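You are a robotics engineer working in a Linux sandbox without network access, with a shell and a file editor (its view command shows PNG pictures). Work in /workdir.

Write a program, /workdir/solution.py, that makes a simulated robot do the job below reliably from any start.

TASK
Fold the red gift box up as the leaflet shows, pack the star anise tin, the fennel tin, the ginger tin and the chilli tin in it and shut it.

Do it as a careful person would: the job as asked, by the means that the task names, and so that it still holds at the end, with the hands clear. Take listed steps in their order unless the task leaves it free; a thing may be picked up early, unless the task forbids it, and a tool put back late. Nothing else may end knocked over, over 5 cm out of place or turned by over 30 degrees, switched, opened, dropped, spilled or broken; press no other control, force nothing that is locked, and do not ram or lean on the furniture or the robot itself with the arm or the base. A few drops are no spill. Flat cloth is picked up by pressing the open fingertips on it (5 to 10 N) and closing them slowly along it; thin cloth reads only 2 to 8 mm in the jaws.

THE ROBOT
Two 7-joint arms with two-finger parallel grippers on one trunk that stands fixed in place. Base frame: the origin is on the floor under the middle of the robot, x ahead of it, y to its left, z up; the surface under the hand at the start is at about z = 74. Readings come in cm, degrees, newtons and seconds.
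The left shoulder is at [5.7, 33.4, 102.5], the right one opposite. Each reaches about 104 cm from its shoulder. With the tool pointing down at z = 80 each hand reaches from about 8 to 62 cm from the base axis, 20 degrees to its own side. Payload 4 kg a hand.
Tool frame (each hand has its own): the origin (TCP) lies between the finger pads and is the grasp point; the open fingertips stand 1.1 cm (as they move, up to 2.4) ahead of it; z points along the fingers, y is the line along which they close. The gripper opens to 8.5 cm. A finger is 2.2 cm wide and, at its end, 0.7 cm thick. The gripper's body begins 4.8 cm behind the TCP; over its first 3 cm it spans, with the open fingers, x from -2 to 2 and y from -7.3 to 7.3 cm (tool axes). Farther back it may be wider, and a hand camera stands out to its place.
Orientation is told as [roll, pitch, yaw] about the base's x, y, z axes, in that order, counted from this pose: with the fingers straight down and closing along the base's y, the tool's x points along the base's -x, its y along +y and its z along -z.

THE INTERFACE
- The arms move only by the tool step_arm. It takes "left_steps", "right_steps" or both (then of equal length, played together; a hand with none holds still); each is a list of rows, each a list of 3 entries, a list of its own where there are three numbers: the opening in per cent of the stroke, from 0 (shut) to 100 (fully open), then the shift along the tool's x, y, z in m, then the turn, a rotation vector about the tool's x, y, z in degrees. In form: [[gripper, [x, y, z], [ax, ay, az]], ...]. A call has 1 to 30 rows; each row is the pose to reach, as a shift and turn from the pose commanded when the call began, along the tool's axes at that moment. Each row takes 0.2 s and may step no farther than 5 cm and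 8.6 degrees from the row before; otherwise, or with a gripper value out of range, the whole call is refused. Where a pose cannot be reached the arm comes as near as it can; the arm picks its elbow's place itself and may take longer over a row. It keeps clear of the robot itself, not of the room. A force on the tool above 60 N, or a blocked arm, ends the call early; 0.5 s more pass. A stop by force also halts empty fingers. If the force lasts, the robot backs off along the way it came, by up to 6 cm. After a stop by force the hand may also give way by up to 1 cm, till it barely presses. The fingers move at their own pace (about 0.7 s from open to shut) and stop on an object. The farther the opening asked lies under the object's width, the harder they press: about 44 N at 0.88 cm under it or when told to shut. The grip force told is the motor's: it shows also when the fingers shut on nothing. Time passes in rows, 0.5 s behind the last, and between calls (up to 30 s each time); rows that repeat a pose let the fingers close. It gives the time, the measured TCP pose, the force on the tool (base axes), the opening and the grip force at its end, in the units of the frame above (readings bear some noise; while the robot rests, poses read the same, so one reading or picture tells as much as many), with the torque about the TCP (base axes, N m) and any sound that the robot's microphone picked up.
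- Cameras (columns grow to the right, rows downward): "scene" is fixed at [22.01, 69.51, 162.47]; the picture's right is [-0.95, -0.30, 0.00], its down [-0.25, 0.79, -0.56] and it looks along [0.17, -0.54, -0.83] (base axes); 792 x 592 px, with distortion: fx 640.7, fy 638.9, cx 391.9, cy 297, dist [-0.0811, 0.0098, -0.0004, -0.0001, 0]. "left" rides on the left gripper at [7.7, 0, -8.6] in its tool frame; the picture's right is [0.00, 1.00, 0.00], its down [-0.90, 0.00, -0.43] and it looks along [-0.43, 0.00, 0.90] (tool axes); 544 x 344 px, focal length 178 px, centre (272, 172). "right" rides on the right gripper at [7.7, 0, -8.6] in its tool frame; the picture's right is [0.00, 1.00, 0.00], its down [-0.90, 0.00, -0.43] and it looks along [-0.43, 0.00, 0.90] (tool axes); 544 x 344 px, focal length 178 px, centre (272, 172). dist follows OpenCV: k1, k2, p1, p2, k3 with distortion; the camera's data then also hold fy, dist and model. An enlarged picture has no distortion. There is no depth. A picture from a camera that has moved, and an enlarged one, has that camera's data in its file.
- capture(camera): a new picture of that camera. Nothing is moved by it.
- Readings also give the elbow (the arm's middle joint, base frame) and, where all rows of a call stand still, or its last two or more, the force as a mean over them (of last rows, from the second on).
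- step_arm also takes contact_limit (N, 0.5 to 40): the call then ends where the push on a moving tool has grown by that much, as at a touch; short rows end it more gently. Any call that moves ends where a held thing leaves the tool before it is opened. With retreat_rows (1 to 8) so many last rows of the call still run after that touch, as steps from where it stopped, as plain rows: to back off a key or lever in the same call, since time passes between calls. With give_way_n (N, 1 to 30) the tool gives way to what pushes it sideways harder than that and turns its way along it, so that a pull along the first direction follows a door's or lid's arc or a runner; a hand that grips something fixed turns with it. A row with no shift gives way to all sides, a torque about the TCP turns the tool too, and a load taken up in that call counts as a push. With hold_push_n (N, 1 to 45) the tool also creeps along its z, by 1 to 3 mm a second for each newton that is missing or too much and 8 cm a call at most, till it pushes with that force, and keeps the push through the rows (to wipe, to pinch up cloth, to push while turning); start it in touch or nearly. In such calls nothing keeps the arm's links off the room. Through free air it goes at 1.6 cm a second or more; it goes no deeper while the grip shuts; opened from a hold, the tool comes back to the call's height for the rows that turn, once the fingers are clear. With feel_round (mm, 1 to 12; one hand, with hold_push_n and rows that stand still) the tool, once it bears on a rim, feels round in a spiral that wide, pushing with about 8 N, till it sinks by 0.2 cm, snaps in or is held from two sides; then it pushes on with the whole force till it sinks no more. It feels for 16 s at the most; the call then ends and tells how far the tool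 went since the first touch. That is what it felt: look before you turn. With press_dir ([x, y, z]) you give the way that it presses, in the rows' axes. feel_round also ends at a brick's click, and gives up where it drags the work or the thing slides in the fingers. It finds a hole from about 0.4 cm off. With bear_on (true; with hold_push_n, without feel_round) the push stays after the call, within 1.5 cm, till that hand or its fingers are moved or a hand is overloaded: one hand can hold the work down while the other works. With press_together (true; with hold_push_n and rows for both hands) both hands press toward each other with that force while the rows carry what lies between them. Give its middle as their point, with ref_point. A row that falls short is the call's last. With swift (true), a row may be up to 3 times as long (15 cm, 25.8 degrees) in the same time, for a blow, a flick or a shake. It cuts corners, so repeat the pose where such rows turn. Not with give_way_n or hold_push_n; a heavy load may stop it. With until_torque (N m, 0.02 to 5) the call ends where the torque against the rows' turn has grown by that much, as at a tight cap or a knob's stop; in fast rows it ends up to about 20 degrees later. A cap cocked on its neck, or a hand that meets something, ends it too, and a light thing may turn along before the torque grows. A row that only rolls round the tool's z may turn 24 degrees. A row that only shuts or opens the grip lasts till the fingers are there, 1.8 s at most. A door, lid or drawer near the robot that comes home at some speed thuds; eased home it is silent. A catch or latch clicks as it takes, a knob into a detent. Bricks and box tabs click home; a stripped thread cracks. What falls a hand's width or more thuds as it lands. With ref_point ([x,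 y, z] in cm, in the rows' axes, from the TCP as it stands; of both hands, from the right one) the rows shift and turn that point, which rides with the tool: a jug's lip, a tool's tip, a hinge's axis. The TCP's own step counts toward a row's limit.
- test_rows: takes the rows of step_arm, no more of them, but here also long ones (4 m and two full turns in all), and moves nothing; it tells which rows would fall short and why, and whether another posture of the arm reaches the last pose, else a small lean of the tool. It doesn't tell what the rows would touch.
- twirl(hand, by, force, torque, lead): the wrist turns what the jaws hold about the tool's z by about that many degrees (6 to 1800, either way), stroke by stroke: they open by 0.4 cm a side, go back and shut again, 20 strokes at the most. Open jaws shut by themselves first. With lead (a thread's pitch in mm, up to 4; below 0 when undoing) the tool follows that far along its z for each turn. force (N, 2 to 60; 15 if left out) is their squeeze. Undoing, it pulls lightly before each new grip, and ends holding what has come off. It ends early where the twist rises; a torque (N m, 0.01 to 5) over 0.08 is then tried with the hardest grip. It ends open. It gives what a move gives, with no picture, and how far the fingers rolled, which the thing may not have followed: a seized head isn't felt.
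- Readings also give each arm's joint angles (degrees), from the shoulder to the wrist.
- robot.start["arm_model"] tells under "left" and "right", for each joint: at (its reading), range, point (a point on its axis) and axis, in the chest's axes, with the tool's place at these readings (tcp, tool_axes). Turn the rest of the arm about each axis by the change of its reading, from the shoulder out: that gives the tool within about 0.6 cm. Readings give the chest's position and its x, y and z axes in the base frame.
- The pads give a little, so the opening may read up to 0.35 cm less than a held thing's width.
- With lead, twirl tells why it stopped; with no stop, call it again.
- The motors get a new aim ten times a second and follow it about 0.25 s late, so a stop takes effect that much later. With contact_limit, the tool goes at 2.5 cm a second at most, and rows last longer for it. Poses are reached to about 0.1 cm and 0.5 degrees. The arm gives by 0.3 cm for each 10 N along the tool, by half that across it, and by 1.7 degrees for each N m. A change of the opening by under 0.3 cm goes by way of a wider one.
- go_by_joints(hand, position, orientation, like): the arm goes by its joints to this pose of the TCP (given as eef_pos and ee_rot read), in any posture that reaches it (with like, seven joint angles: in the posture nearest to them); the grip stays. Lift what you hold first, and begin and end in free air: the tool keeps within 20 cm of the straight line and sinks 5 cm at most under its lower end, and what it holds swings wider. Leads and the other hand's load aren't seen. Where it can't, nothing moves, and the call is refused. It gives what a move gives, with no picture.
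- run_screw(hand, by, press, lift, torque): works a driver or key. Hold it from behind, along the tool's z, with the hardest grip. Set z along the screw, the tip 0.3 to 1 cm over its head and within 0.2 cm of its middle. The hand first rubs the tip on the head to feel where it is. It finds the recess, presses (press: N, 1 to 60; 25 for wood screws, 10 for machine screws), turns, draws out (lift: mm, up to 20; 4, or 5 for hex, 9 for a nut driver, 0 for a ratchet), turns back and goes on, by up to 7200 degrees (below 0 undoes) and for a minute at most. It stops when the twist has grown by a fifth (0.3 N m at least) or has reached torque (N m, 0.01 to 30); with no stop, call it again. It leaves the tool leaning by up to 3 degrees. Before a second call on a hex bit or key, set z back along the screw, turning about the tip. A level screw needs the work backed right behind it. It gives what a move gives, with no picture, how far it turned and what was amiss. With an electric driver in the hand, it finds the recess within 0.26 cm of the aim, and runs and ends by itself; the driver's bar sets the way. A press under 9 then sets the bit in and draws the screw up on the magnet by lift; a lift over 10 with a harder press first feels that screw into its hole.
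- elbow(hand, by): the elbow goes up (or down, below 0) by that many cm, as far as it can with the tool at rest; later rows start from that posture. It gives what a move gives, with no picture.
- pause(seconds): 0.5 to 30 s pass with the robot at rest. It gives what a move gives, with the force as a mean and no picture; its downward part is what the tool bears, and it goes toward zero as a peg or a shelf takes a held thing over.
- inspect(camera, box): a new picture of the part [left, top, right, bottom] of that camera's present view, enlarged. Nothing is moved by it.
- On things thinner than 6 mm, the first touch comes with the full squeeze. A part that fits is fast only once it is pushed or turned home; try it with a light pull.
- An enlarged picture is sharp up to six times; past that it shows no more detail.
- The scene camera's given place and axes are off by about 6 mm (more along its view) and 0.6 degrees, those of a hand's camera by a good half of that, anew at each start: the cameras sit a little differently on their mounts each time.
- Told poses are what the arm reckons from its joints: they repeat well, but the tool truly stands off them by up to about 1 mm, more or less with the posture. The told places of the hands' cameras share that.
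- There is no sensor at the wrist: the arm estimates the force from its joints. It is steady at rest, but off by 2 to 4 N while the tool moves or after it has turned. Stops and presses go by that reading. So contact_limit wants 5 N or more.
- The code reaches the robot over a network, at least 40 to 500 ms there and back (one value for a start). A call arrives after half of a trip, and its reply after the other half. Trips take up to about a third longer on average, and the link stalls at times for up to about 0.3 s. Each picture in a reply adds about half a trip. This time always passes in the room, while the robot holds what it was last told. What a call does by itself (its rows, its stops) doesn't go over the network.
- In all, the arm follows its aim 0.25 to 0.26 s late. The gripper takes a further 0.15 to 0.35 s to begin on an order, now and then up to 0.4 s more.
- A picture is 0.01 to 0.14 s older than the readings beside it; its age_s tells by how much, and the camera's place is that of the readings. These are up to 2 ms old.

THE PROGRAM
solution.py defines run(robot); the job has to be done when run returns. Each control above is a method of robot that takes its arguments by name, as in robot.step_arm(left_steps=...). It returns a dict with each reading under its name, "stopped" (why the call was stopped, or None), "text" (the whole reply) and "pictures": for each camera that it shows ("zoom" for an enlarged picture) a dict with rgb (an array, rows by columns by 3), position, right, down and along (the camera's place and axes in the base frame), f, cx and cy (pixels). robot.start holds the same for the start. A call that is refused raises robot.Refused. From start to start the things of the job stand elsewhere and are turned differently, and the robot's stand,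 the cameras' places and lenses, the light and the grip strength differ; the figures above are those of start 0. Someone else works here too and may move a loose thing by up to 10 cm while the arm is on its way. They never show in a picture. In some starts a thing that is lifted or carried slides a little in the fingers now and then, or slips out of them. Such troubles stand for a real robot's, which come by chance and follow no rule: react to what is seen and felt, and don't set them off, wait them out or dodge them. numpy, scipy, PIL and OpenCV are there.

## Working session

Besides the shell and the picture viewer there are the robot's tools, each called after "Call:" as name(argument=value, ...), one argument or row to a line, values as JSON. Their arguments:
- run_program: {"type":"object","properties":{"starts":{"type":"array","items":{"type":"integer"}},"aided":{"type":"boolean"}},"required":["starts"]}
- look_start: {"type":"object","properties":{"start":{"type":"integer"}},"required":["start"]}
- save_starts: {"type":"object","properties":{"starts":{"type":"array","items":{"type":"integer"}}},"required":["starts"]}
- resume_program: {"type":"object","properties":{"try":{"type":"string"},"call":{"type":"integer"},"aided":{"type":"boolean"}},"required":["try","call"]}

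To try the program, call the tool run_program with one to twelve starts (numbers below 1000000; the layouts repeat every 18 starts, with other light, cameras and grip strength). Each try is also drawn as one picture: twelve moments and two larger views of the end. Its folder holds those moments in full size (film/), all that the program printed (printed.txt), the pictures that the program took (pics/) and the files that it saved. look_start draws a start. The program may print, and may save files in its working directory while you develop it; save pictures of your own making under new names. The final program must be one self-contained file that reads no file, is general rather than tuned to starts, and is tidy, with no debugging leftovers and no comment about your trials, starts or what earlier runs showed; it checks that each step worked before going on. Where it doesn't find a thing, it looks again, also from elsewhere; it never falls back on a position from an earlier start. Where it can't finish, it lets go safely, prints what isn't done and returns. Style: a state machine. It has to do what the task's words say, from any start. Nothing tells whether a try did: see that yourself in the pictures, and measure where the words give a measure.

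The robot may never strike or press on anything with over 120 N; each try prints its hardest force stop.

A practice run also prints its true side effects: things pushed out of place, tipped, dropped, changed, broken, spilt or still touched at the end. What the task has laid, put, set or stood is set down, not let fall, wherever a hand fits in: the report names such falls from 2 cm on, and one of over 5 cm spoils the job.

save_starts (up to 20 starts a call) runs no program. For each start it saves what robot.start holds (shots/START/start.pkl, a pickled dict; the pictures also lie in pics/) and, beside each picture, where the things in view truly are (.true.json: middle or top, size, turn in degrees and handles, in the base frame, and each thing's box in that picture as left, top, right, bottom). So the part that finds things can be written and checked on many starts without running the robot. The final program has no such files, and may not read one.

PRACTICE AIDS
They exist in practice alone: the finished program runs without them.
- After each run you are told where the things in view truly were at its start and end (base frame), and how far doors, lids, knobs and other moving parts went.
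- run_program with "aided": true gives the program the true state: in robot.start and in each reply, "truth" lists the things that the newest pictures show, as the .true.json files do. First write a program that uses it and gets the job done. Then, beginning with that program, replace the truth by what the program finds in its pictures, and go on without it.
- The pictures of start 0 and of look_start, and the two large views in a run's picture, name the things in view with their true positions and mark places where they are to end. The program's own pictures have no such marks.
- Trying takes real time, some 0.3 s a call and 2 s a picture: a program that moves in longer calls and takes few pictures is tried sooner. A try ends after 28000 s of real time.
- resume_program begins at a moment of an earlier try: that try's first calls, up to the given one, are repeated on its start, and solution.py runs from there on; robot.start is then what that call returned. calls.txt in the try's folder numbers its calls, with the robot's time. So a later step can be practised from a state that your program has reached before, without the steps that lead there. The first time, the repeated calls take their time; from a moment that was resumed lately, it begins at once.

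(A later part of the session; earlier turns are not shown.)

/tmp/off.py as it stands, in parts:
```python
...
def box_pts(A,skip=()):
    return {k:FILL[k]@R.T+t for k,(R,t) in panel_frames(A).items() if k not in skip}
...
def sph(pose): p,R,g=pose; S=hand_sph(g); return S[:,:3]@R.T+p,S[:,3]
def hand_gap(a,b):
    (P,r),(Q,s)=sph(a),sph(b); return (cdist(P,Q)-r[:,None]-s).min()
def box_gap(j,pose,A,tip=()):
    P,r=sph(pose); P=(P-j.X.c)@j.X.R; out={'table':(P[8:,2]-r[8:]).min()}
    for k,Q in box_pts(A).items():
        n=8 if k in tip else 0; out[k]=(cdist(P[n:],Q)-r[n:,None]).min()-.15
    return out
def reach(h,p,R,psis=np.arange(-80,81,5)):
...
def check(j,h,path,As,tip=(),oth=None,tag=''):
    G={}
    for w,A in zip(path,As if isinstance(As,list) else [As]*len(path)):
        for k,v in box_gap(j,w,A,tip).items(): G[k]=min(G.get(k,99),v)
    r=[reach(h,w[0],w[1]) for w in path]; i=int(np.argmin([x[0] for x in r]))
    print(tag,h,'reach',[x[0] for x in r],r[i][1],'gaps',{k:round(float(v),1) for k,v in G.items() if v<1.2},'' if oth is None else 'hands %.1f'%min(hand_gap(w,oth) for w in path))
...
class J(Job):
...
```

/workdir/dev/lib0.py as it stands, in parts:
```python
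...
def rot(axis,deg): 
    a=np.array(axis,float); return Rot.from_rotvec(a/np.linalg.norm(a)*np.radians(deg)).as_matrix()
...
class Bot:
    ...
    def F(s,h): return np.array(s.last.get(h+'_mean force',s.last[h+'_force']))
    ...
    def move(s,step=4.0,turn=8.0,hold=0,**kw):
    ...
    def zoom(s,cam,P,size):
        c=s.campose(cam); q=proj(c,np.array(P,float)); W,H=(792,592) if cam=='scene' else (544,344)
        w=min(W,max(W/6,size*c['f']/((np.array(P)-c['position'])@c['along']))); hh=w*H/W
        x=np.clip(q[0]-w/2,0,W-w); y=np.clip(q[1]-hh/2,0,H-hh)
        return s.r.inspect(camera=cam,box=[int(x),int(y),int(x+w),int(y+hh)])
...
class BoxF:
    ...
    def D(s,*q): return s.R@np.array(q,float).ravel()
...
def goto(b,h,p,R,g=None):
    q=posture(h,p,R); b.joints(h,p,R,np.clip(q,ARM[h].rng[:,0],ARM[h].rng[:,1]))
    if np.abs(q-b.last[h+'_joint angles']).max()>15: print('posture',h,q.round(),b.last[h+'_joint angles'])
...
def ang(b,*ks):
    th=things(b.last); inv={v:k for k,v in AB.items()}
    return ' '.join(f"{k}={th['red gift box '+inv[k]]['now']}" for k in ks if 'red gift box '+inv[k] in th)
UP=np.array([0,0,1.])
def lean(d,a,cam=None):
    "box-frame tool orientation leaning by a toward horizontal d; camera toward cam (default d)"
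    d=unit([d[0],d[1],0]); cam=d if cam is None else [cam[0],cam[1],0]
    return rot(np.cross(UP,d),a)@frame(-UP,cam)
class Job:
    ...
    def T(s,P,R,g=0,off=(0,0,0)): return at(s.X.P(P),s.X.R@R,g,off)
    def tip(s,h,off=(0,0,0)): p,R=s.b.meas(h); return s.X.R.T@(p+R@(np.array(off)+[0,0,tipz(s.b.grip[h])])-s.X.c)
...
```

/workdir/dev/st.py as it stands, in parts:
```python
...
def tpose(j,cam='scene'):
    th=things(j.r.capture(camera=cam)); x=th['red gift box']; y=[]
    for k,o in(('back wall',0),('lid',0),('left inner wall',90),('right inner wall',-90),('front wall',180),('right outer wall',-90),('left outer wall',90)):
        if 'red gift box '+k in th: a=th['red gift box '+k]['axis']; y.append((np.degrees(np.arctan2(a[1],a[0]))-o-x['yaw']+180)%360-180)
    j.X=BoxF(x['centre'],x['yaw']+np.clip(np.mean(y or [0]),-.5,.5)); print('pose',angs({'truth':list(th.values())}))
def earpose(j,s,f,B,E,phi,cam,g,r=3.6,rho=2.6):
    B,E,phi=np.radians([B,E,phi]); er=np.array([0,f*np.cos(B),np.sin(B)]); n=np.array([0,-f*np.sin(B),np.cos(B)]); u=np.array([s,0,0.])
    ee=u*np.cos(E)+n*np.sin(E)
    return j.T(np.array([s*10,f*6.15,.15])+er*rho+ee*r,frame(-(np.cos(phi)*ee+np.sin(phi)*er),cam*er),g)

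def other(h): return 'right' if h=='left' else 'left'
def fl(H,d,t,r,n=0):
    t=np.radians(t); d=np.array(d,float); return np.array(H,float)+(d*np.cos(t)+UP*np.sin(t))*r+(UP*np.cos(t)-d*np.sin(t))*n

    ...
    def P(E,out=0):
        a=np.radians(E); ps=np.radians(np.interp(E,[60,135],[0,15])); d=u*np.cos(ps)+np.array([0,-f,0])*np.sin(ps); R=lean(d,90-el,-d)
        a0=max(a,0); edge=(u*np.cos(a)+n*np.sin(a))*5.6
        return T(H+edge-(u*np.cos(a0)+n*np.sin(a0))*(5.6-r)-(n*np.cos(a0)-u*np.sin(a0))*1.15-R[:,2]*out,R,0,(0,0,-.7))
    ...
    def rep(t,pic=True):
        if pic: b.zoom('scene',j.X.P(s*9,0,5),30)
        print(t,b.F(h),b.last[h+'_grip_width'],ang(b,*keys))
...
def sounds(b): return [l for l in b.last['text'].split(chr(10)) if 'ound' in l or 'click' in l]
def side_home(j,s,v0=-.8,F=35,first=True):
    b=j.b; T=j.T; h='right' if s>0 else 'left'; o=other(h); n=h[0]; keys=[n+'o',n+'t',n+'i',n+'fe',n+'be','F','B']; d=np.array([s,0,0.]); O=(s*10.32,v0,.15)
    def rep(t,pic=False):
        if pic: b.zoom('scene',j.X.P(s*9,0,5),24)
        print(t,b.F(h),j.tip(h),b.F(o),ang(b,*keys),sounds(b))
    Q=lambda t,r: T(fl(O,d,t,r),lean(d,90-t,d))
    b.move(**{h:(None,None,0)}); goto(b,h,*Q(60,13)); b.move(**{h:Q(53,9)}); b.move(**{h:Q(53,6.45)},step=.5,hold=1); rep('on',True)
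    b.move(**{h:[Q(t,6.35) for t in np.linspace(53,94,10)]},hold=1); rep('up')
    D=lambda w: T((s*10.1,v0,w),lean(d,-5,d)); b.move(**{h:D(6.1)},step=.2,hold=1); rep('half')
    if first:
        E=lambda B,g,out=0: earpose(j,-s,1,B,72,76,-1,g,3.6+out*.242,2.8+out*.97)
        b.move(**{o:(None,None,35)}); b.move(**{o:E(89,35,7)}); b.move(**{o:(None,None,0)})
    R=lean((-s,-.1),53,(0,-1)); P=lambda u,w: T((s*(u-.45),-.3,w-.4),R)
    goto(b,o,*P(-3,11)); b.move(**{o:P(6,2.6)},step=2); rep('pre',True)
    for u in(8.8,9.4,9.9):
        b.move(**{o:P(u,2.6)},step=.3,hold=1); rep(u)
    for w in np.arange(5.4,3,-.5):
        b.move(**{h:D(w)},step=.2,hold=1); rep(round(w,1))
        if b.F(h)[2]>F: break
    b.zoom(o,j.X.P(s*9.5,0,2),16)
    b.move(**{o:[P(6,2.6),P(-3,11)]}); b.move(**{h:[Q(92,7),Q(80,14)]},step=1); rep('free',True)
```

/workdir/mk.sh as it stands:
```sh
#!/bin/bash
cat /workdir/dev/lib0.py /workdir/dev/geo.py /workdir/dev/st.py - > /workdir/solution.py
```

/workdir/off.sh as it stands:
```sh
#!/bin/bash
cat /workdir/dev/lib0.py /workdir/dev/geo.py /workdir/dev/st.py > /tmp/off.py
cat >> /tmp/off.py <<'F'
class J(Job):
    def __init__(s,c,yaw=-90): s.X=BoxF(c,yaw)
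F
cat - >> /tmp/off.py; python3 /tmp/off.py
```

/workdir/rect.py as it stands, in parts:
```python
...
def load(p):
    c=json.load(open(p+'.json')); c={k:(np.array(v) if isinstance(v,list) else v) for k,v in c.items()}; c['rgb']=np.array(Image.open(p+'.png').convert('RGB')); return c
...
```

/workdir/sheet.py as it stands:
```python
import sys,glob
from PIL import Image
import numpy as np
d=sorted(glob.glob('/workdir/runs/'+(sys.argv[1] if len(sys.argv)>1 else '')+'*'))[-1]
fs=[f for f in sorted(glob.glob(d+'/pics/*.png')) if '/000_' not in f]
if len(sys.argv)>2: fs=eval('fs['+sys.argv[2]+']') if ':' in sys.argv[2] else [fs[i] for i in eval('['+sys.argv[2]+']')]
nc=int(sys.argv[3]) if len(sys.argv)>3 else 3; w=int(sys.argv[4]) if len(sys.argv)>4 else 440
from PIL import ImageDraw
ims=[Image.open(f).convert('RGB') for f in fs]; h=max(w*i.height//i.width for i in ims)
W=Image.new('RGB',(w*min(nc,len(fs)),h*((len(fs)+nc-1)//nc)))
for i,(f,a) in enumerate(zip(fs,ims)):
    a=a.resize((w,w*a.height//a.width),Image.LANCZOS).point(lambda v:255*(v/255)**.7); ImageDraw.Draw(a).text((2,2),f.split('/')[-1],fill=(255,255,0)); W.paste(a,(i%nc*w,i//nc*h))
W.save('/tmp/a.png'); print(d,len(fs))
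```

```bash
cd /workdir; python3 - <<'E'
s=open('dev/st.py').read()
a=s.index("    R=lean((-s,-.1),53"); b=s.index("    for w in np.arange(5.4")
s=s[:a]+"""    P=lambda a,r=4.6: inpush(j,s,a,r)
    goto(b,o,*P(175,9)); b.move(**{o:[P(185),P(200)]},step=1.5); rep('pre',True); a0=200
    for a in(240,262,270,277):
        b.move(**{o:[P(t) for t in np.linspace(a0,a,2+int((a-a0)/5))]},step=.5,hold=1); rep(a); a0=a
"""+s[b:]
s=s.replace("b.move(**{o:[P(6,2.6),P(-3,11)]})","b.move(**{o:[P(235),P(175,11)]})")
s=s.replace("D=lambda w: T((s*10.1,v0,w),lean(d,-5,d)); b.move(**{h:D(6.1)},step=.2,hold=1)","D=lambda w,l=-5: T((s*10.0,v0,w),lean(d,l,d)); b.move(**{h:D(5.9,12)},step=.2,hold=1)")
s=s.replace("lean(d,90-t,d))","lean(d,max(12,90-t),d))")
s+='''def inpush(j,s,a,r=4.6): return j.T(fl((s*9.7,-.3,6.5),(s,0,0),a,r,-.8),lean((-s,-.1),np.interp(a,[200,260],[58,53]),(0,-1)))
'''
open('dev/st.py','w').write(s)
E
./off.sh <<'E'
j=J((44.2,22.1))
for s,h,o in((1,'right','left'),(-1,'left','right')):
  d=np.array([s,0,0.]); S=j.T((s*9.9,-.8,6.7),lean(d,12,d)); n=h[0]; m=o[0]
  for a,r in((175,9),(185,4.6),(205,4.6),(225,4.6),(245,4.6),(270,4.6)):
    A=dict(F=83,B=80,lfe=90,lbe=90,rfe=90,rbe=90,**{n+'o':90,n+'t':50,n+'i':max(a,210)-140,m+'o':90,m+'t':90,m+'i':90})
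    check(j,o,[inpush(j,s,a,r)],A,(n+'i',n+'o',n+'fe',n+'be'),S,a)
E
./mk.sh <<'E'
def run(robot):
    j=Job(robot,(44.2,22.1),-90); b=j.b; b.grip['left']=0
    side_home(j,1); tpose(j)
E
```

```text
175 left reach [27] [ -30.   49.   -7.  118.  -61.   59. -101.   -5.] gaps {'lo': 0.9, 'lt': 0.8, 'li': 0.8} hands 7.9
185 left reach [24] [-24.  50.  -6. 121. -69.  56. -96.  -5.] gaps {} hands 3.6
205 left reach [24] [-19.  52.  -0. 121. -73.  59. -92.   0.] gaps {} hands 3.7
225 left reach [24] [-17.  53.  -0. 121. -75.  57. -91.   0.] gaps {} hands 3.7
245 left reach [23] [-14.  54.  -0. 122. -78.  55. -90.   0.] gaps {'F': 0.7} hands 3.4
270 left reach [22] [ -6.  54.   6. 123. -84.  58. -88.   5.] gaps {'base': 1.1, 'F': 0.3} hands 1.7
175 right reach [38] [  34.   51.   -6.  107. -120.   41. -104.    5.] gaps {'ro': 0.9, 'rt': 0.8, 'ri': 0.8} hands 7.9
185 right reach [44] [  38.   54.   -6.  101. -122.   38. -106.    5.] gaps {} hands 3.6
205 right reach [45] [  46.   56.    6.  100. -123.   46. -111.   -5.] gaps {} hands 3.7
225 right reach [47] [  47.   58.    6.   98. -122.   43. -113.   -5.] gaps {} hands 3.7
245 right reach [50] [  45.   59.   -0.   95. -121.   37. -112.    0.] gaps {'F': 0.7} hands 3.4
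270 right reach [53] [  43.   60.   -6.   92. -119.   30. -112.    5.] gaps {'base': 1.1, 'F': 0.3} hands 1.7
```

Call:
resume_program(
  try="026_start2",
  call=144,
  aided=true,
)

```text
start 2: the program ran to its end; ended at 395 s after 28 calls; force stops 0; side effects: none; picture: runs/037_start2/film.png
truly, at the start (base frame, cm): red gift box middle [33.5, 16.3, 74.1], turned -82.0 degrees; star anise tin middle [32.7, -30.1, 76.0], turned -170.0 degrees; red gift box inside top [33.9, 16.3, 74.3], turned -82.0 degrees; fennel tin middle [38.6, -25.1, 76.0], turned -145.0 degrees; ginger tin middle [27.6, -24.2, 76.0], turned -120.0 degrees; chilli tin middle [33.6, -19.2, 76.0], turned -95.0 degrees; red gift box right lid wing middle [53.3, 7.5, 74.1], turned to 0.0 degrees (shut 90.0, open 0.0); red gift box right back ear middle [44.3, 5.0, 74.1], turned to 0.0 degrees (shut 90.0, open 0.0); red gift box lid middle [51.6, 18.9, 74.1], turned to -0.0 degrees (shut 90.0, open 0.0); red gift box tuck flap middle [60.2, 20.1, 74.1], turned to -0.0 degrees (shut 90.0, open 0.0); red gift box back wall middle [42.6, 17.6, 74.1], turned to -0.0 degrees (shut 90.0, open 0.0); leaflet middle [77.8, 21.2, 87.3], turned -85.0 degrees; red t-shirt middle [63.8, -33.2, 78.8], its own corners (two of the hem, then the upper outer ends) [[73.2, -32.4, 74.7], [62.8, -35.1, 74.6], [71.9, -20.3, 75.6], [70.7, -39.2, 74.5]], the middle of its top edge [52.8, -30.0, 74.9], 12% lying open; red gift box right outer wall middle [35.4, 3.0, 74.1], turned to 0.0 degrees (shut 90.0, open 0.0); red gift box right wall top middle [35.9, -0.3, 74.1], turned to 0.0 degrees (shut 90.0, open 0.0); spice tray middle [33.1, -24.6, 74.6], turned -140.0 degrees
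truly, at the end (base frame, cm): red gift box middle [44.2, 17.1, 74.1], turned -85.0 degrees; star anise tin middle [32.7, -30.1, 76.0], turned -170.0 degrees; red gift box inside top [44.6, 17.2, 74.3], turned -85.0 degrees; fennel tin middle [38.6, -25.1, 76.0], turned -145.0 degrees; ginger tin middle [27.6, -24.2, 76.0], turned -120.0 degrees; chilli tin middle [33.6, -19.2, 76.0], turned -95.0 degrees; red gift box left front ear middle [39.1, 27.5, 77.5], turned to 72.2 degrees (shut 90.0, open 0.0); red gift box left back ear middle [48.1, 28.6, 77.9], turned to 68.1 degrees (shut 90.0, open 0.0); red gift box right inner wall middle [45.3, 5.6, 80.8], turned to 75.2 degrees (shut 90.0, open 0.0); red gift box left outer wall middle [42.9, 30.5, 74.1], turned to -0.0 degrees (shut 90.0, open 0.0); red gift box left lid wing middle [54.2, 29.6, 85.3], turned to 0.2 degrees (shut 90.0, open 0.0); red gift box front wall middle [37.5, 16.5, 77.1], turned to 79.6 degrees (shut 90.0, open 0.0); red gift box right wall top middle [45.5, 3.0, 79.3], turned to 28.8 degrees (shut 90.0, open 0.0); red gift box left wall top middle [42.6, 33.8, 74.2], turned to 0.0 degrees (shut 90.0, open 0.0); red gift box back wall middle [51.5, 17.8, 77.0], turned to 66.1 degrees (shut 90.0, open 0.0); red gift box right front ear middle [41.2, 6.3, 77.5], turned to 78.9 degrees (shut 90.0, open 0.0)
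truly, parts that move: red gift box right lid wing turns from 90 (shut) to 0 (open) degrees: 0 at the start, 0 to 0.2 on the way, 0.2 at the end; red gift box right back ear turns from 90 (shut) to 0 (open) degrees: 0 at the start, 0 to 90.2 on the way, 89 at the end; red gift box lid turns from 90 (shut) to 0 (open) degrees: -0 at the start, -0.3 to -0 on the way, -0.3 at the end; red gift box tuck flap turns from 90 (shut) to 0 (open) degrees: -0 at the start, -0 to -0 on the way, -0 at the end; red gift box back wall turns from 90 (shut) to 0 (open) degrees: -0 at the start, -0 to 87.9 on the way, 66.1 at the end; red gift box right outer wall turns from 90 (shut) to 0 (open) degrees: 0 at the start, 0 to 90.4 on the way, 87.7 at the end; red gift box right wall top turns from 90 (shut) to 0 (open) degrees: 0 at the start, 0 to 58.5 on the way, 28.8 at the end; red gift box right inner wall turns from 90 (shut) to 0 (open) degrees: 121 at the start, 74.1 to 121 on the way, 75.2 at the end
on [-0.7 -4.4  6.5] [14.38 -0.72  5.58] [ 0.3  2.1 -1.4] ro=48.4 rt=37.7 ri=75.3 rfe=80.5 rbe=85.5 []
up [ 0.4 -0.3  7.3] [ 9.79 -0.81  6.95] [ 1.2  3.2 -1.3] ro=88.7 rt=38.3 ri=74.1 rfe=89.3 rbe=89.5 []
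half [-2.  -1.7 15.1] [ 9.65 -0.81  6.9 ] [ 1.4  2.9 -1.4] ro=89.7 rt=41.9 ri=74.1 rfe=89.5 rbe=89.6 []
pre [-1.8 -0.5 15.8] [ 9.71 -0.76  6.87] [-0.4  0.  -3.8] ro=88.4 rt=44.2 ri=74.1 rfe=89.7 rbe=89.4 F=77.1 B=77.7 []
240 [-2.4 -0.3 16. ] [ 9.7  -0.76  6.86] [-1.   4.7  1.6] ro=88.5 rt=44.8 ri=96.0 rfe=89.1 rbe=89.1 F=77.8 B=77.8 []
262 [ 1.1 -1.6  0.8] [ 9.96 -0.79  5.85] [-0.8  0.2 -3.7] ro=87.6 rt=35.2 ri=96.1 rfe=88.9 rbe=88.9 F=78.2 B=78.1 []
270 [ 1.4 -1.1  1.7] [ 9.94 -0.77  5.96] [ 0.   1.1 -3.5] ro=84.2 rt=30.5 ri=88.6 rfe=88.0 rbe=88.0 F=78.3 B=78.0 []
277 [ 1.  -0.2  2.3] [ 9.95 -0.77  5.95] [ 0.2  1.4 -3.7] ro=84.2 rt=30.6 ri=88.5 rfe=88.0 rbe=88.0 F=78.3 B=78.0 []
5.4 [1.2 1.5 4.9] [10.04 -0.79  5.52] [ 0.   0.8 -3.8] ro=84.1 rt=30.2 ri=89.1 rfe=88.0 rbe=88.0 F=78.3 B=78.1 []
4.9 [0.1 0.4 4.9] [ 9.9  -0.77  5.11] [-0.2  0.7 -5.2] ro=85.8 rt=27.1 ri=97.2 rfe=88.5 rbe=88.4 F=78.7 B=78.5 []
4.4 [-0.3  2.6  9.6] [ 9.81 -0.75  4.97] [ 0.1  0.8 -8.2] ro=86.0 rt=28.0 ri=97.3 rfe=88.5 rbe=88.5 F=78.8 B=78.6 []
HANDS 0.3
3.9 [-0.8  0.1 14.7] [ 9.67 -0.74  4.78] [  0.3   0.9 -11.7] ro=86.2 rt=28.5 ri=98.0 rfe=88.6 rbe=88.6 F=78.9 B=78.8 []
HANDS -0.1
3.4 [0.6 0.8 7.7] [10.01 -0.68  3.77] [  0.3   2.1 -10.2] ro=87.4 rt=32.5 ri=101.3 rfe=88.9 rbe=88.9 F=79.5 B=79.4 []
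free [0.5 0.9 2.2] [12.85 -0.77 13.88] [-0.4  0.7 -4. ] rt=28.8 ri=75.2 rfe=78.9 F=79.6 B=66.1 []
pose F=80 B=66 lfe=72 rfe=79 lbe=68 lo=-0 lt=0 rt=29 ri=75 lw=0 | [44.2, 17.1, 74.1] -85.0 0
```

```bash
cd /workdir; tail -12 runs/035_start2/calls.txt | tr '\n' ';'
./mk.sh <<'E'
def run(robot):
    j=Job(robot,(44.2,22.1),-90); b=j.b; T=j.T; s=1; h='right'; o='left'; d=np.array([1.,0,0]); v0=-.8
    keys=['ro','rt','ri','F','B']
    def rep(t,pic=False):
        if pic: b.zoom('scene',j.X.P(s*9,0,5),24)
        print(t,b.F(h),j.tip(h),b.F(o),ang(b,*keys),sounds(b))
    D=lambda w,l=-5: T((s*10.1,v0,w),lean(d,l,d))
    rep('0',True)
    for w in (5.3,5.6,5.8,6.0,6.2,5.8,5.4,5,4.5,4):
        b.move(right=D(w),step=.2,hold=1); rep(w)
    b.move(left=[inpush(j,s,235),inpush(j,s,175,11)]); b.move(right=D(12),step=.5); rep('free',True)
E
```

```text
158 375.9 s inspect;159 378.8 s step_arm;160 380.0 s step_arm;161 381.2 s step_arm;162 382.7 s step_arm;163 383.9 s step_arm;164 385.1 s step_arm;165 385.2 s inspect;166 387.1 s step_arm;167 390.1 s step_arm;168 390.2 s inspect;169 390.4 s capture;
```

Call:
resume_program(
  try="035_start2",
  call=161,
  aided=true,
)

```text
start 2: the program ran to its end; ended at 401 s after 15 calls; force stops 0; side effects: none; picture: runs/038_start2/film.png
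truly, at the start (base frame, cm): red gift box middle [33.5, 16.3, 74.1], turned -82.0 degrees; star anise tin middle [32.7, -30.1, 76.0], turned -170.0 degrees; red gift box inside top [33.9, 16.3, 74.3], turned -82.0 degrees; fennel tin middle [38.6, -25.1, 76.0], turned -145.0 degrees; ginger tin middle [27.6, -24.2, 76.0], turned -120.0 degrees; chilli tin middle [33.6, -19.2, 76.0], turned -95.0 degrees; red gift box right lid wing middle [53.3, 7.5, 74.1], turned to 0.0 degrees (shut 90.0, open 0.0); red gift box right back ear middle [44.3, 5.0, 74.1], turned to 0.0 degrees (shut 90.0, open 0.0); red gift box lid middle [51.6, 18.9, 74.1], turned to -0.0 degrees (shut 90.0, open 0.0); red gift box tuck flap middle [60.2, 20.1, 74.1], turned to -0.0 degrees (shut 90.0, open 0.0); red gift box back wall middle [42.6, 17.6, 74.1], turned to -0.0 degrees (shut 90.0, open 0.0); leaflet middle [77.8, 21.2, 87.3], turned -85.0 degrees; red t-shirt middle [63.8, -33.2, 78.8], its own corners (two of the hem, then the upper outer ends) [[73.2, -32.4, 74.7], [62.8, -35.1, 74.6], [71.9, -20.3, 75.6], [70.7, -39.2, 74.5]], the middle of its top edge [52.8, -30.0, 74.9], 12% lying open; red gift box right outer wall middle [35.4, 3.0, 74.1], turned to 0.0 degrees (shut 90.0, open 0.0); red gift box right wall top middle [35.9, -0.3, 74.1], turned to 0.0 degrees (shut 90.0, open 0.0); spice tray middle [33.1, -24.6, 74.6], turned -140.0 degrees
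truly, at the end (base frame, cm): red gift box middle [44.4, 21.8, 74.1], turned -89.0 degrees; star anise tin middle [32.7, -30.1, 76.0], turned -170.0 degrees; red gift box inside top [44.8, 21.8, 74.3], turned -89.0 degrees; fennel tin middle [38.6, -25.1, 76.0], turned -145.0 degrees; ginger tin middle [27.6, -24.2, 76.0], turned -120.0 degrees; chilli tin middle [33.6, -19.2, 76.0], turned -95.0 degrees; red gift box right inner wall middle [44.7, 10.4, 80.6], turned to 67.0 degrees (shut 90.0, open 0.0); red gift box front wall middle [37.9, 21.6, 77.2], turned to 83.6 degrees (shut 90.0, open 0.0); red gift box right wall top middle [44.7, 7.6, 79.2], turned to 42.2 degrees (shut 90.0, open 0.0); red gift box right front ear middle [40.9, 11.3, 77.4], turned to 81.7 degrees (shut 90.0, open 0.0); red gift box left front ear middle [40.3, 32.5, 77.3], turned to 72.5 degrees (shut 90.0, open 0.0); red gift box back wall middle [51.6, 21.9, 77.0], turned to 69.4 degrees (shut 90.0, open 0.0); red gift box left back ear middle [48.9, 32.9, 77.8], turned to 68.4 degrees (shut 90.0, open 0.0); red gift box right outer wall middle [44.7, 9.5, 76.5], turned to 50.2 degrees (shut 90.0, open 0.0); red gift box right back ear middle [49.4, 11.1, 77.8], turned to 73.3 degrees (shut 90.0, open 0.0); red gift box lid middle [54.9, 22.0, 85.5], turned to -0.5 degrees (shut 90.0, open 0.0)
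truly, parts that move: red gift box right lid wing turns from 90 (shut) to 0 (open) degrees: 0 at the start, 0 to 0.2 on the way, 0.2 at the end; red gift box right back ear turns from 90 (shut) to 0 (open) degrees: 0 at the start, 0 to 89.9 on the way, 73.3 at the end; red gift box lid turns from 90 (shut) to 0 (open) degrees: -0 at the start, -0.5 to -0 on the way, -0.5 at the end; red gift box tuck flap turns from 90 (shut) to 0 (open) degrees: -0 at the start, -0 to -0 on the way, -0 at the end; red gift box back wall turns from 90 (shut) to 0 (open) degrees: -0 at the start, -0 to 87.9 on the way, 69.4 at the end; red gift box right outer wall turns from 90 (shut) to 0 (open) degrees: 0 at the start, 0 to 90.4 on the way, 50.2 at the end; red gift box right wall top turns from 90 (shut) to 0 (open) degrees: 0 at the start, 0 to 80.9 on the way, 42.2 at the end; red gift box right inner wall turns from 90 (shut) to 0 (open) degrees: 121 at the start, 66.9 to 121 on the way, 67 at the end
0 [-1.6 -0.9 19. ] [ 9.8  -0.77  6.45] [-0.2  7.2 -3. ] ro=89.0 rt=78.5 ri=90.8 F=83.3 B=83.3 []
5.3 [-4.  -0.3 35.1] [ 9.81 -0.73  6.43] [ 0.5  6.  -4. ] ro=89.0 rt=78.6 ri=90.7 F=83.4 B=83.4 []
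5.6 [-2.7  0.6 30.6] [ 9.85 -0.72  6.43] [ 0.5  5.5 -3.5] ro=89.0 rt=78.6 ri=90.7 F=83.4 B=83.4 []
5.8 [-2.1  0.7 27.2] [ 9.91 -0.72  6.44] [ 0.6  4.9 -3.5] ro=89.0 rt=78.6 ri=90.7 F=83.4 B=83.4 []
6.0 [-1.1  1.3 24.7] [ 9.95 -0.71  6.45] [ 1.1  4.1 -3.6] ro=89.0 rt=78.6 ri=90.7 F=83.4 B=83.4 []
6.2 [ 0.2  0.4 21.4] [10.05 -0.71  6.44] [ 1.   3.3 -3.2] ro=89.0 rt=78.5 ri=90.7 F=83.4 B=83.4 []
5.8 [-1.2 -0.2 28. ] [ 9.88 -0.7   6.43] [ 1.1  3.6 -3.4] ro=89.0 rt=78.6 ri=90.6 F=83.4 B=83.4 []
5.4 [-1.5  1.2 33.3] [ 9.82 -0.7   6.43] [ 1.3  3.7 -3.8] ro=89.0 rt=78.7 ri=90.5 F=83.4 B=83.4 []
5 [-3.9 -0.6 40.1] [ 9.76 -0.71  6.43] [ 1.5  3.8 -4. ] ro=89.0 rt=78.8 ri=90.4 F=83.4 B=83.4 []
4.5 [-5.8 -2.6 48.4] [ 9.76 -0.7   6.42] [ 1.6  3.8 -4.2] ro=89.0 rt=79.0 ri=90.1 F=83.4 B=83.4 []
4 [-7.3 -4.  54.8] [ 9.76 -0.69  6.41] [ 1.6  3.8 -4.1] ro=89.0 rt=79.2 ri=89.8 F=83.5 B=83.4 []
free [-0.4  2.5  0. ] [10.42 -0.8  10.87] [-1.   0.5 -3.6] ro=50.2 rt=42.2 ri=67.0 F=83.6 B=69.4 []
```

```bash
cd /workdir; sed -i "s/    rep('0',True)/    rep('0',True); b.cmd[h]=D(5.3)[:2]/; s/(5.3,5.6,5.8,6.0,6.2,5.8,5.4,5,4.5,4)/(5.6,5.8,6.0,6.15,6.3,5.8,5.4,5,4.5,4)/" solution.py; tail -8 solution.py
```

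```text
    def rep(t,pic=False):
        if pic: b.zoom('scene',j.X.P(s*9,0,5),24)
        print(t,b.F(h),j.tip(h),b.F(o),ang(b,*keys),sounds(b))
    D=lambda w,l=-5: T((s*10.1,v0,w),lean(d,l,d))
    rep('0',True); b.cmd[h]=D(5.3)[:2]
    for w in (5.6,5.8,6.0,6.15,6.3,5.8,5.4,5,4.5,4):
        b.move(right=D(w),step=.2,hold=1); rep(w)
    b.move(left=[inpush(j,s,235),inpush(j,s,175,11)]); b.move(right=D(12),step=.5); rep('free',True)
```

Call:
resume_program(
  try="035_start2",
  call=161,
  aided=true,
)

```text
start 2: the program ran to its end; ended at 400 s after 15 calls; force stops 0; side effects: none; picture: runs/039_start2/film.png
truly, at the start (base frame, cm): red gift box middle [33.5, 16.3, 74.1], turned -82.0 degrees; star anise tin middle [32.7, -30.1, 76.0], turned -170.0 degrees; red gift box inside top [33.9, 16.3, 74.3], turned -82.0 degrees; fennel tin middle [38.6, -25.1, 76.0], turned -145.0 degrees; ginger tin middle [27.6, -24.2, 76.0], turned -120.0 degrees; chilli tin middle [33.6, -19.2, 76.0], turned -95.0 degrees; red gift box right lid wing middle [53.3, 7.5, 74.1], turned to 0.0 degrees (shut 90.0, open 0.0); red gift box right back ear middle [44.3, 5.0, 74.1], turned to 0.0 degrees (shut 90.0, open 0.0); red gift box lid middle [51.6, 18.9, 74.1], turned to -0.0 degrees (shut 90.0, open 0.0); red gift box tuck flap middle [60.2, 20.1, 74.1], turned to -0.0 degrees (shut 90.0, open 0.0); red gift box back wall middle [42.6, 17.6, 74.1], turned to -0.0 degrees (shut 90.0, open 0.0); leaflet middle [77.8, 21.2, 87.3], turned -85.0 degrees; red t-shirt middle [63.8, -33.2, 78.8], its own corners (two of the hem, then the upper outer ends) [[73.2, -32.4, 74.7], [62.8, -35.1, 74.6], [71.9, -20.3, 75.6], [70.7, -39.2, 74.5]],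 the middle of its top edge [52.8, -30.0, 74.9], 12% lying open; red gift box right outer wall middle [35.4, 3.0, 74.1], turned to 0.0 degrees (shut 90.0, open 0.0); red gift box right wall top middle [35.9, -0.3, 74.1], turned to 0.0 degrees (shut 90.0, open 0.0); spice tray middle [33.1, -24.6, 74.6], turned -140.0 degrees
truly, at the end (base frame, cm): red gift box middle [44.2, 21.6, 74.1], turned -88.0 degrees; star anise tin middle [32.7, -30.1, 76.0], turned -170.0 degrees; red gift box inside top [44.6, 21.6, 74.3], turned -88.0 degrees; fennel tin middle [38.6, -25.1, 76.0], turned -145.0 degrees; ginger tin middle [27.6, -24.2, 76.0], turned -120.0 degrees; chilli tin middle [33.6, -19.2, 76.0], turned -95.0 degrees; red gift box right inner wall middle [44.7, 10.2, 80.6], turned to 67.7 degrees (shut 90.0, open 0.0); red gift box front wall middle [37.7, 21.3, 77.2], turned to 83.5 degrees (shut 90.0, open 0.0); red gift box left front ear middle [39.9, 32.2, 77.3], turned to 72.5 degrees (shut 90.0, open 0.0); red gift box right wall top middle [44.8, 7.4, 79.2], turned to 41.3 degrees (shut 90.0, open 0.0); red gift box back wall middle [51.5, 21.9, 77.0], turned to 69.1 degrees (shut 90.0, open 0.0); red gift box left back ear middle [48.6, 32.8, 77.8], turned to 68.4 degrees (shut 90.0, open 0.0); red gift box right front ear middle [40.9, 11.0, 77.4], turned to 81.7 degrees (shut 90.0, open 0.0); red gift box lid middle [54.7, 22.0, 85.4], turned to -0.5 degrees (shut 90.0, open 0.0); red gift box right back ear middle [49.4, 11.0, 77.8], turned to 72.9 degrees (shut 90.0, open 0.0); red gift box right lid wing middle [55.3, 10.6, 85.5], turned to 0.2 degrees (shut 90.0, open 0.0)
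truly, parts that move: red gift box right lid wing turns from 90 (shut) to 0 (open) degrees: 0 at the start, 0 to 0.2 on the way, 0.2 at the end; red gift box right back ear turns from 90 (shut) to 0 (open) degrees: 0 at the start, 0 to 91.6 on the way, 72.9 at the end; red gift box lid turns from 90 (shut) to 0 (open) degrees: -0 at the start, -0.5 to -0 on the way, -0.5 at the end; red gift box tuck flap turns from 90 (shut) to 0 (open) degrees: -0 at the start, -0 to -0 on the way, -0 at the end; red gift box back wall turns from 90 (shut) to 0 (open) degrees: -0 at the start, -0 to 83.4 on the way, 69.1 at the end; red gift box right outer wall turns from 90 (shut) to 0 (open) degrees: 0 at the start, 0 to 90.2 on the way, 90.2 at the end; red gift box right wall top turns from 90 (shut) to 0 (open) degrees: 0 at the start, 0 to 78.5 on the way, 41.3 at the end; red gift box right inner wall turns from 90 (shut) to 0 (open) degrees: 90.8 at the start, 67.7 to 92.1 on the way, 67.7 at the end
0 [-1.6 -0.9 19. ] [ 9.8  -0.77  6.45] [-0.2  7.2 -3. ] ro=89.0 rt=78.5 ri=90.8 F=83.3 B=83.3 []
5.6 [-1.9  0.1 15.8] [ 9.86 -0.74  6.45] [ 0.2  6.2 -3.2] ro=89.0 rt=78.4 ri=90.9 F=83.4 B=83.4 []
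5.8 [-0.2  0.  12.6] [ 9.95 -0.72  6.48] [ 0.4  5.3 -3.2] ro=89.0 rt=78.3 ri=91.0 F=83.4 B=83.4 []
6.0 [-0.3  0.7  9.4] [ 9.94 -0.73  6.49] [ 0.4  3.3 -3.9] ro=89.0 rt=78.2 ri=91.0 F=83.4 B=83.4 []
6.15 [0.6 0.5 5.8] [ 9.99 -0.73  6.5 ] [ 0.5  1.9 -3.5] ro=89.0 rt=78.0 ri=91.4 F=83.4 B=83.4 []
6.3 [0.2 0.2 4.6] [10.   -0.73  6.51] [ 0.5  1.2 -3.2] ro=89.1 rt=77.8 ri=91.8 F=83.4 B=83.4 []
5.8 [-1.8 -2.2 11.9] [10.   -0.73  6.48] [ 0.4  1.1 -3.3] ro=89.1 rt=77.7 ri=91.8 F=83.4 B=83.4 []
5.4 [-1.1 -2.5 16.4] [10.   -0.73  6.47] [ 0.5  1.  -3.4] ro=89.1 rt=77.8 ri=91.7 F=83.4 B=83.4 []
5 [-2.9 -3.7 22.5] [ 9.99 -0.73  6.46] [ 0.7  1.  -3.7] ro=89.1 rt=77.9 ri=91.6 F=83.4 B=83.4 []
4.5 [-5.  -5.9 30.9] [ 9.98 -0.73  6.45] [ 0.8  1.3 -3.8] ro=89.1 rt=77.9 ri=91.5 F=83.4 B=83.4 []
HANDS 0.1
4 [-6.6 -7.8 39.7] [ 9.97 -0.71  6.44] [ 1.   1.7 -4. ] ro=89.3 rt=77.9 ri=91.5 F=83.4 B=83.4 []
free [0.2 1.7 1.1] [10.16 -0.73 12.  ] [-0.7 -0.1 -4. ] rt=41.3 ri=67.7 F=83.5 B=69.1 []
```

```bash
cd /workdir; python3 sheet.py 035 -4:-2 2 760; grep -h -A12 '"red gift box right inner wall"' runs/035_start2/pics/*.true.json 2>/dev/null | head -5; python3 - <<'E'
import pickle,json,glob
f=sorted(glob.glob('/workdir/shots/2/pics/*right.true.json'))[0]
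t=json.load(open(f)); t=t['things'] if isinstance(t,dict) else t
for x in t:
    if 'inner' in x['name'] or x['name']=='red gift box': print(x)
E
```

```text
/workdir/runs/035_start2 2
{'name': 'red gift box', 'centre': [33.5, 16.3, 74.1], 'size': [20.6, 12.3, 0.3], 'yaw': -82.0, 'tilt': 0, 'foot_top_z': [74.0, 74.3], 'box': [447, 16, 544, 103]}
```

View /tmp/a.png

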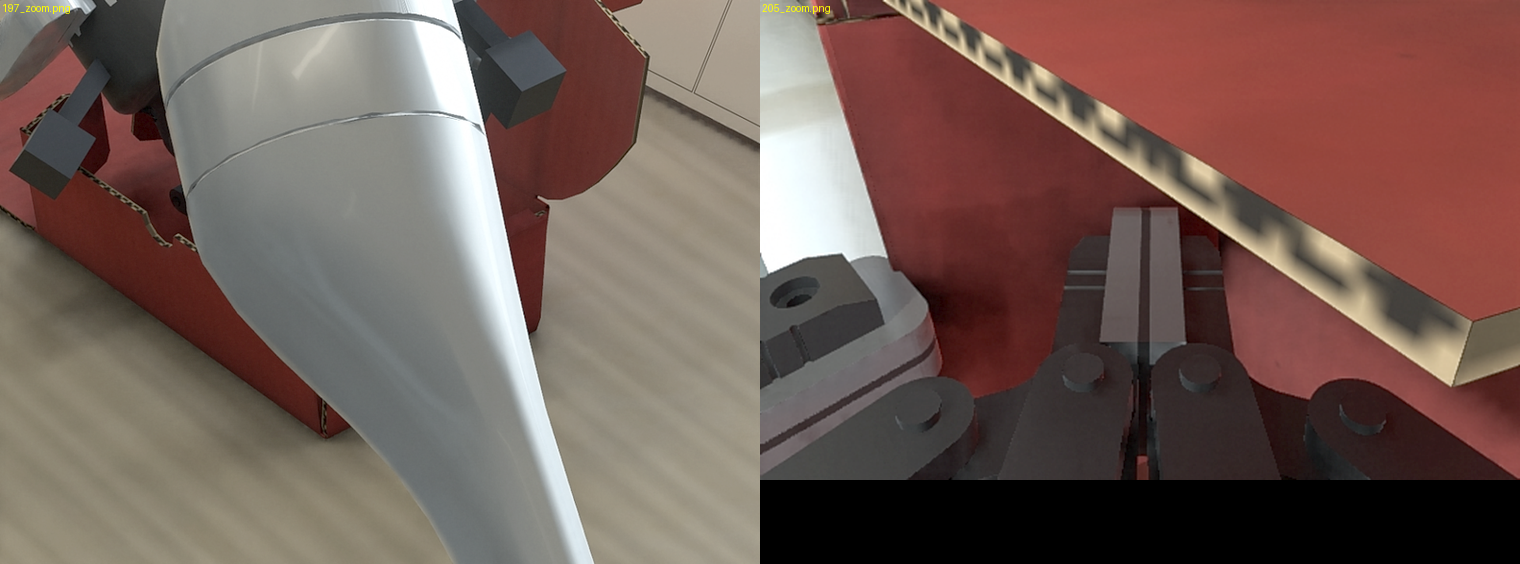

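```bash
cd /workdir
./off.sh <<'E'
from scipy.optimize import differential_evolution as de
for c,s,h,o in(((46,22),1,'right','left'),((48,16),-1,'left','right')):
  j=J(c)
  A=dict(F=86,B=88,lfe=90,lbe=90,rfe=90,rbe=90,ro=90,rt=60,ri=120,lo=90,lt=60,li=120)
  BP=box_pts(A); n=h[0]; allp=np.vstack(list(BP.values()))
  for vS,lS in ((-1.2,30),(-2.6,15),(-3.6,0),(3.3,14)):
   S=j.T((s*10,vS,2.2),lean((0,-1),lS,(0,-1)),11); g=box_gap(j,S,A); print('S',s,vS,lS,reach(h,S[0],S[1])[0],round(g['F'],1),round(min(g['L'],g[n+'w']),1))
   for roll in(0,90*s):
    def pose(x):
        d=np.array([-s*np.cos(np.radians(x[1])),-np.sin(np.radians(x[1])),0]); return j.T((s*9.7,x[0],6.7+.6*np.sin(np.radians(x[2]))),lean(d,x[2],rot(UP,roll)@d*(1 if roll else -1)),0)
    def ev(x):
        p=pose(x); P,r=sph(p); P=(P-j.X.c)@j.X.R
        return hand_gap(p,S),(cdist(P[8:],allp)-r[8:,None]).min()-.15,reach(o,p[0],p[1],np.arange(-40,41,20))[0]
    def f(x): a,b,c=ev(x); return -min(a,b+.3,c/12,1.0)+x[2]*.003-x[1]*.003
    r=de(f,[(-5,5),(0,90),(0,65)],maxiter=20,popsize=8,seed=1,polish=False)
    print('   ',roll,r.x.round(1),np.round(ev(r.x),1))
E
```

```text
S 1 -1.2 30 50 0.5 7.3
    0 [ 2.1 61.3  0.2] [ 1.   0.7 46. ]
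    90 [ 2.3 13.9 48.5] [ 1.   0.7 22. ]
S 1 -2.6 15 58 0.6 6.7
    0 [ 3.7 13.5 44.8] [ 0.9 -0.3 25. ]
    90 [ 1.9 24.5 58.4] [ 1.   1.5 12. ]
S 1 -3.6 0 60 1.1 4.3
    0 [ 3.9 13.9 45.1] [-0.  -0.3 25. ]
    90 [ 4.4 28.9 61.1] [ 1.   1.3 12. ]
S 1 3.3 14 66 3.6 0.6
    0 [-4.7  5.5 64.2] [ 1.   0.9 12. ]
    90 [-2.7 13.  60.5] [ 1.   0.7 14. ]
S -1 -1.2 30 2 0.5 7.3
    0 [ 2.9 55.3  6.3] [ 0.8  0.5 18. ]
    -90 [ 2.3 13.9 48.5] [ 1.   0.7 51. ]
S -1 -2.6 15 14 0.6 6.7
    0 [ 0.7  1.8 43.9] [ 0.2 -0.2 61. ]
    -90 [ 2.1 25.5 60. ] [ 1.1  1.4 27. ]
S -1 -3.6 0 28 1.1 4.3
    0 [ 4.1 15.1 45.4] [ 0.1 -0.3 58. ]
    -90 [ 4.4 27.9 60.9] [ 1.   1.4 25. ]
S -1 3.3 14 26 3.6 0.6
    0 [-3.7 10.6 64.8] [ 1.   0.8 33. ]
    -90 [-2.6 13.  60.8] [ 1.   0.8 39. ]
```

```bash
cd /workdir; cat >> dev/st.py <<'E'
def top_press(j,s,first,F=38):
    b=j.b; T=j.T; h='right' if s>0 else 'left'; o=other(h); n=h[0]; keys=[n+'o',n+'t',n+'i','F','B']
    def rep(t,pic=False):
        if pic: b.zoom('scene',j.X.P(s*9,0,5),24)
        print(t,b.F(h),b.last[h+'_grip_width'],b.F(o),j.tip(o),ang(b,*keys),sounds(b))
    if first:
        E=lambda B,g,out=0: earpose(j,-s,1,B,72,76,-1,g,3.6+out*.242,2.8+out*.97)
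        b.move(**{o:(None,None,35)}); b.move(**{o:E(89,35,7)}); b.move(**{o:(None,None,0)})
    d=np.array([-s*np.cos(np.radians(28)),-np.sin(np.radians(28)),0]); R=lean(d,60,rot(UP,90*s)@d); P=np.array([s*9.9,4.4,6.7])
    goto(b,o,*T(P+d*10+UP*4,R)); b.move(**{o:T(P+UP*1,R)},step=2); rep('pre',True)
    for w in np.arange(-.5,-4,-.5):
        b.move(**{o:T(P+UP*w,R)},step=.25,hold=1); rep(w)
        if b.F(o)[2]>F or sounds(b): break
    b.zoom(o,j.X.P(P),8)
    b.move(**{o:[T(P+UP*1,R),T(P+d*10+UP*4,R)]},step=1); b.move(**{h:(None,None,50)}); b.move(**{h:(b.cmd[h][0]+UP*9,)}); rep('free',True)
E
./mk.sh <<'E'
def run(robot):
    j=Job(robot,(44.2,22.1),-90); b=j.b; b.grip['left']=0
    b.move(right=(None,None,14)); b.move(right=j.T((10,-3.6,2),lean((0,-1),0),14),step=1); b.move(right=(None,None,5))
    top_press(j,1,True); tpose(j)
E
```

```text
(no output)
```

Call:
resume_program(
  try="026_start2",
  call=140,
  aided=true,
)

```text
start 2: the program ran to its end; ended at 372 s after 21 calls; force stops 0; side effects: none; picture: runs/040_start2/film.png
truly, at the start (base frame, cm): red gift box middle [33.5, 16.3, 74.1], turned -82.0 degrees; star anise tin middle [32.7, -30.1, 76.0], turned -170.0 degrees; red gift box inside top [33.9, 16.3, 74.3], turned -82.0 degrees; fennel tin middle [38.6, -25.1, 76.0], turned -145.0 degrees; ginger tin middle [27.6, -24.2, 76.0], turned -120.0 degrees; chilli tin middle [33.6, -19.2, 76.0], turned -95.0 degrees; red gift box right lid wing middle [53.3, 7.5, 74.1], turned to 0.0 degrees (shut 90.0, open 0.0); red gift box right back ear middle [44.3, 5.0, 74.1], turned to 0.0 degrees (shut 90.0, open 0.0); red gift box lid middle [51.6, 18.9, 74.1], turned to -0.0 degrees (shut 90.0, open 0.0); red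 gift box tuck flap middle [60.2, 20.1, 74.1], turned to -0.0 degrees (shut 90.0, open 0.0); red gift box back wall middle [42.6, 17.6, 74.1], turned to -0.0 degrees (shut 90.0, open 0.0); leaflet middle [77.8, 21.2, 87.3], turned -85.0 degrees; red t-shirt middle [63.8, -33.2, 78.8], its own corners (two of the hem, then the upper outer ends) [[73.2, -32.4, 74.7], [62.8, -35.1, 74.6], [71.9, -20.3, 75.6], [70.7, -39.2, 74.5]], the middle of its top edge [52.8, -30.0, 74.9], 12% lying open; red gift box right outer wall middle [35.4, 3.0, 74.1], turned to 0.0 degrees (shut 90.0, open 0.0); red gift box right wall top middle [35.9, -0.3, 74.1], turned to 0.0 degrees (shut 90.0, open 0.0); spice tray middle [33.1, -24.6, 74.6], turned -140.0 degrees
truly, at the end (base frame, cm): red gift box middle [41.0, 22.1, 74.1], turned -90.0 degrees; star anise tin middle [32.7, -30.1, 76.0], turned -170.0 degrees; red gift box inside top [41.4, 22.1, 74.3], turned -90.0 degrees; fennel tin middle [38.6, -25.1, 76.0], turned -145.0 degrees; ginger tin middle [27.6, -24.2, 76.0], turned -120.0 degrees; chilli tin middle [33.6, -19.2, 76.0], turned -95.0 degrees; red gift box right inner wall middle [41.0, 10.7, 80.6], turned to 71.1 degrees (shut 90.0, open 0.0); red gift box lid middle [51.8, 22.1, 85.3], turned to -0.6 degrees (shut 90.0, open 0.0); red gift box right wall top middle [41.0, 7.9, 79.2], turned to 37.6 degrees (shut 90.0, open 0.0); red gift box back wall middle [48.3, 22.1, 77.0], turned to 67.8 degrees (shut 90.0, open 0.0); red gift box right front ear middle [37.2, 11.7, 77.4], turned to 81.8 degrees (shut 90.0, open 0.0); red gift box right back ear middle [45.8, 11.3, 77.8], turned to 72.3 degrees (shut 90.0, open 0.0); red gift box right outer wall middle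 [41.0, 9.8, 76.5], turned to 50.7 degrees (shut 90.0, open 0.0); red gift box right lid wing middle [51.8, 10.6, 85.4], turned to 0.2 degrees (shut 90.0, open 0.0); red gift box front wall middle [34.5, 22.1, 77.2], turned to 83.7 degrees (shut 90.0, open 0.0); red gift box left back ear middle [45.9, 33.1, 77.8], turned to 68.1 degrees (shut 90.0, open 0.0)
truly, parts that move: red gift box right lid wing turns from 90 (shut) to 0 (open) degrees: 0 at the start, 0 to 0.2 on the way, 0.2 at the end; red gift box right back ear turns from 90 (shut) to 0 (open) degrees: 0 at the start, 0 to 90 on the way, 72.3 at the end; red gift box lid turns from 90 (shut) to 0 (open) degrees: -0 at the start, -9.1 to -0 on the way, -0.6 at the end; red gift box tuck flap turns from 90 (shut) to 0 (open) degrees: -0 at the start, -0 to -0 on the way, -0 at the end; red gift box back wall turns from 90 (shut) to 0 (open) degrees: -0 at the start, -0 to 88 on the way, 67.8 at the end; red gift box right outer wall turns from 90 (shut) to 0 (open) degrees: 0 at the start, 0 to 90.5 on the way, 50.7 at the end; red gift box right wall top turns from 90 (shut) to 0 (open) degrees: 0 at the start, 0 to 75.5 on the way, 37.6 at the end; red gift box right inner wall turns from 90 (shut) to 0 (open) degrees: 121 at the start, 71.1 to 122.1 on the way, 71.1 at the end
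pre [ 5.2 -1.1  7.8] 1.12 [-7.6  4.8  1. ] [9.89 4.12 7.85] ro=90.4 rt=60.7 ri=118.9 F=82.9 B=86.8 []
-0.5 [ 5.8 -1.4  6. ] 1.09 [-7.4  2.1 13.5] [10.18  4.11  6.98] ro=90.4 rt=61.3 ri=118.4 F=82.9 B=83.4 []
-1.0 [ 5.9 -2.1  6.5] 1.09 [-7.9  3.6 21.4] [10.22  4.13  6.9 ] ro=90.2 rt=65.2 ri=114.6 F=82.9 B=82.9 []
-1.5 [ 5.9 -3.   5.8] 1.09 [-7.6  4.6 30.5] [10.22  4.16  6.84] ro=90.1 rt=67.0 ri=113.0 F=83.0 B=82.9 []
-2.0 [ 6.4 -2.9  5.5] 1.09 [-8.8  5.9 37.4] [10.2   4.19  6.74] ro=90.0 rt=69.6 ri=110.4 F=83.1 B=83.0 []
-2.5 [ 7.1 -4.4  6.2] 1.09 [-8.9  6.3 44.2] [10.2   4.29  6.59] ro=90.0 rt=75.1 ri=105.2 F=83.4 B=83.2 []
free [0.3 0.4 0.7] 4.29 [-0.8 -0.6 -5. ] [ 1.18 -0.3  10.71] ro=50.7 rt=37.6 ri=71.1 F=83.7 B=67.8 []
pose F=84 B=68 L=-1 rfe=82 lbe=68 rbe=72 ro=51 rt=38 ri=71 rw=0 | [41.0, 22.1, 74.1] -90.0 0
```

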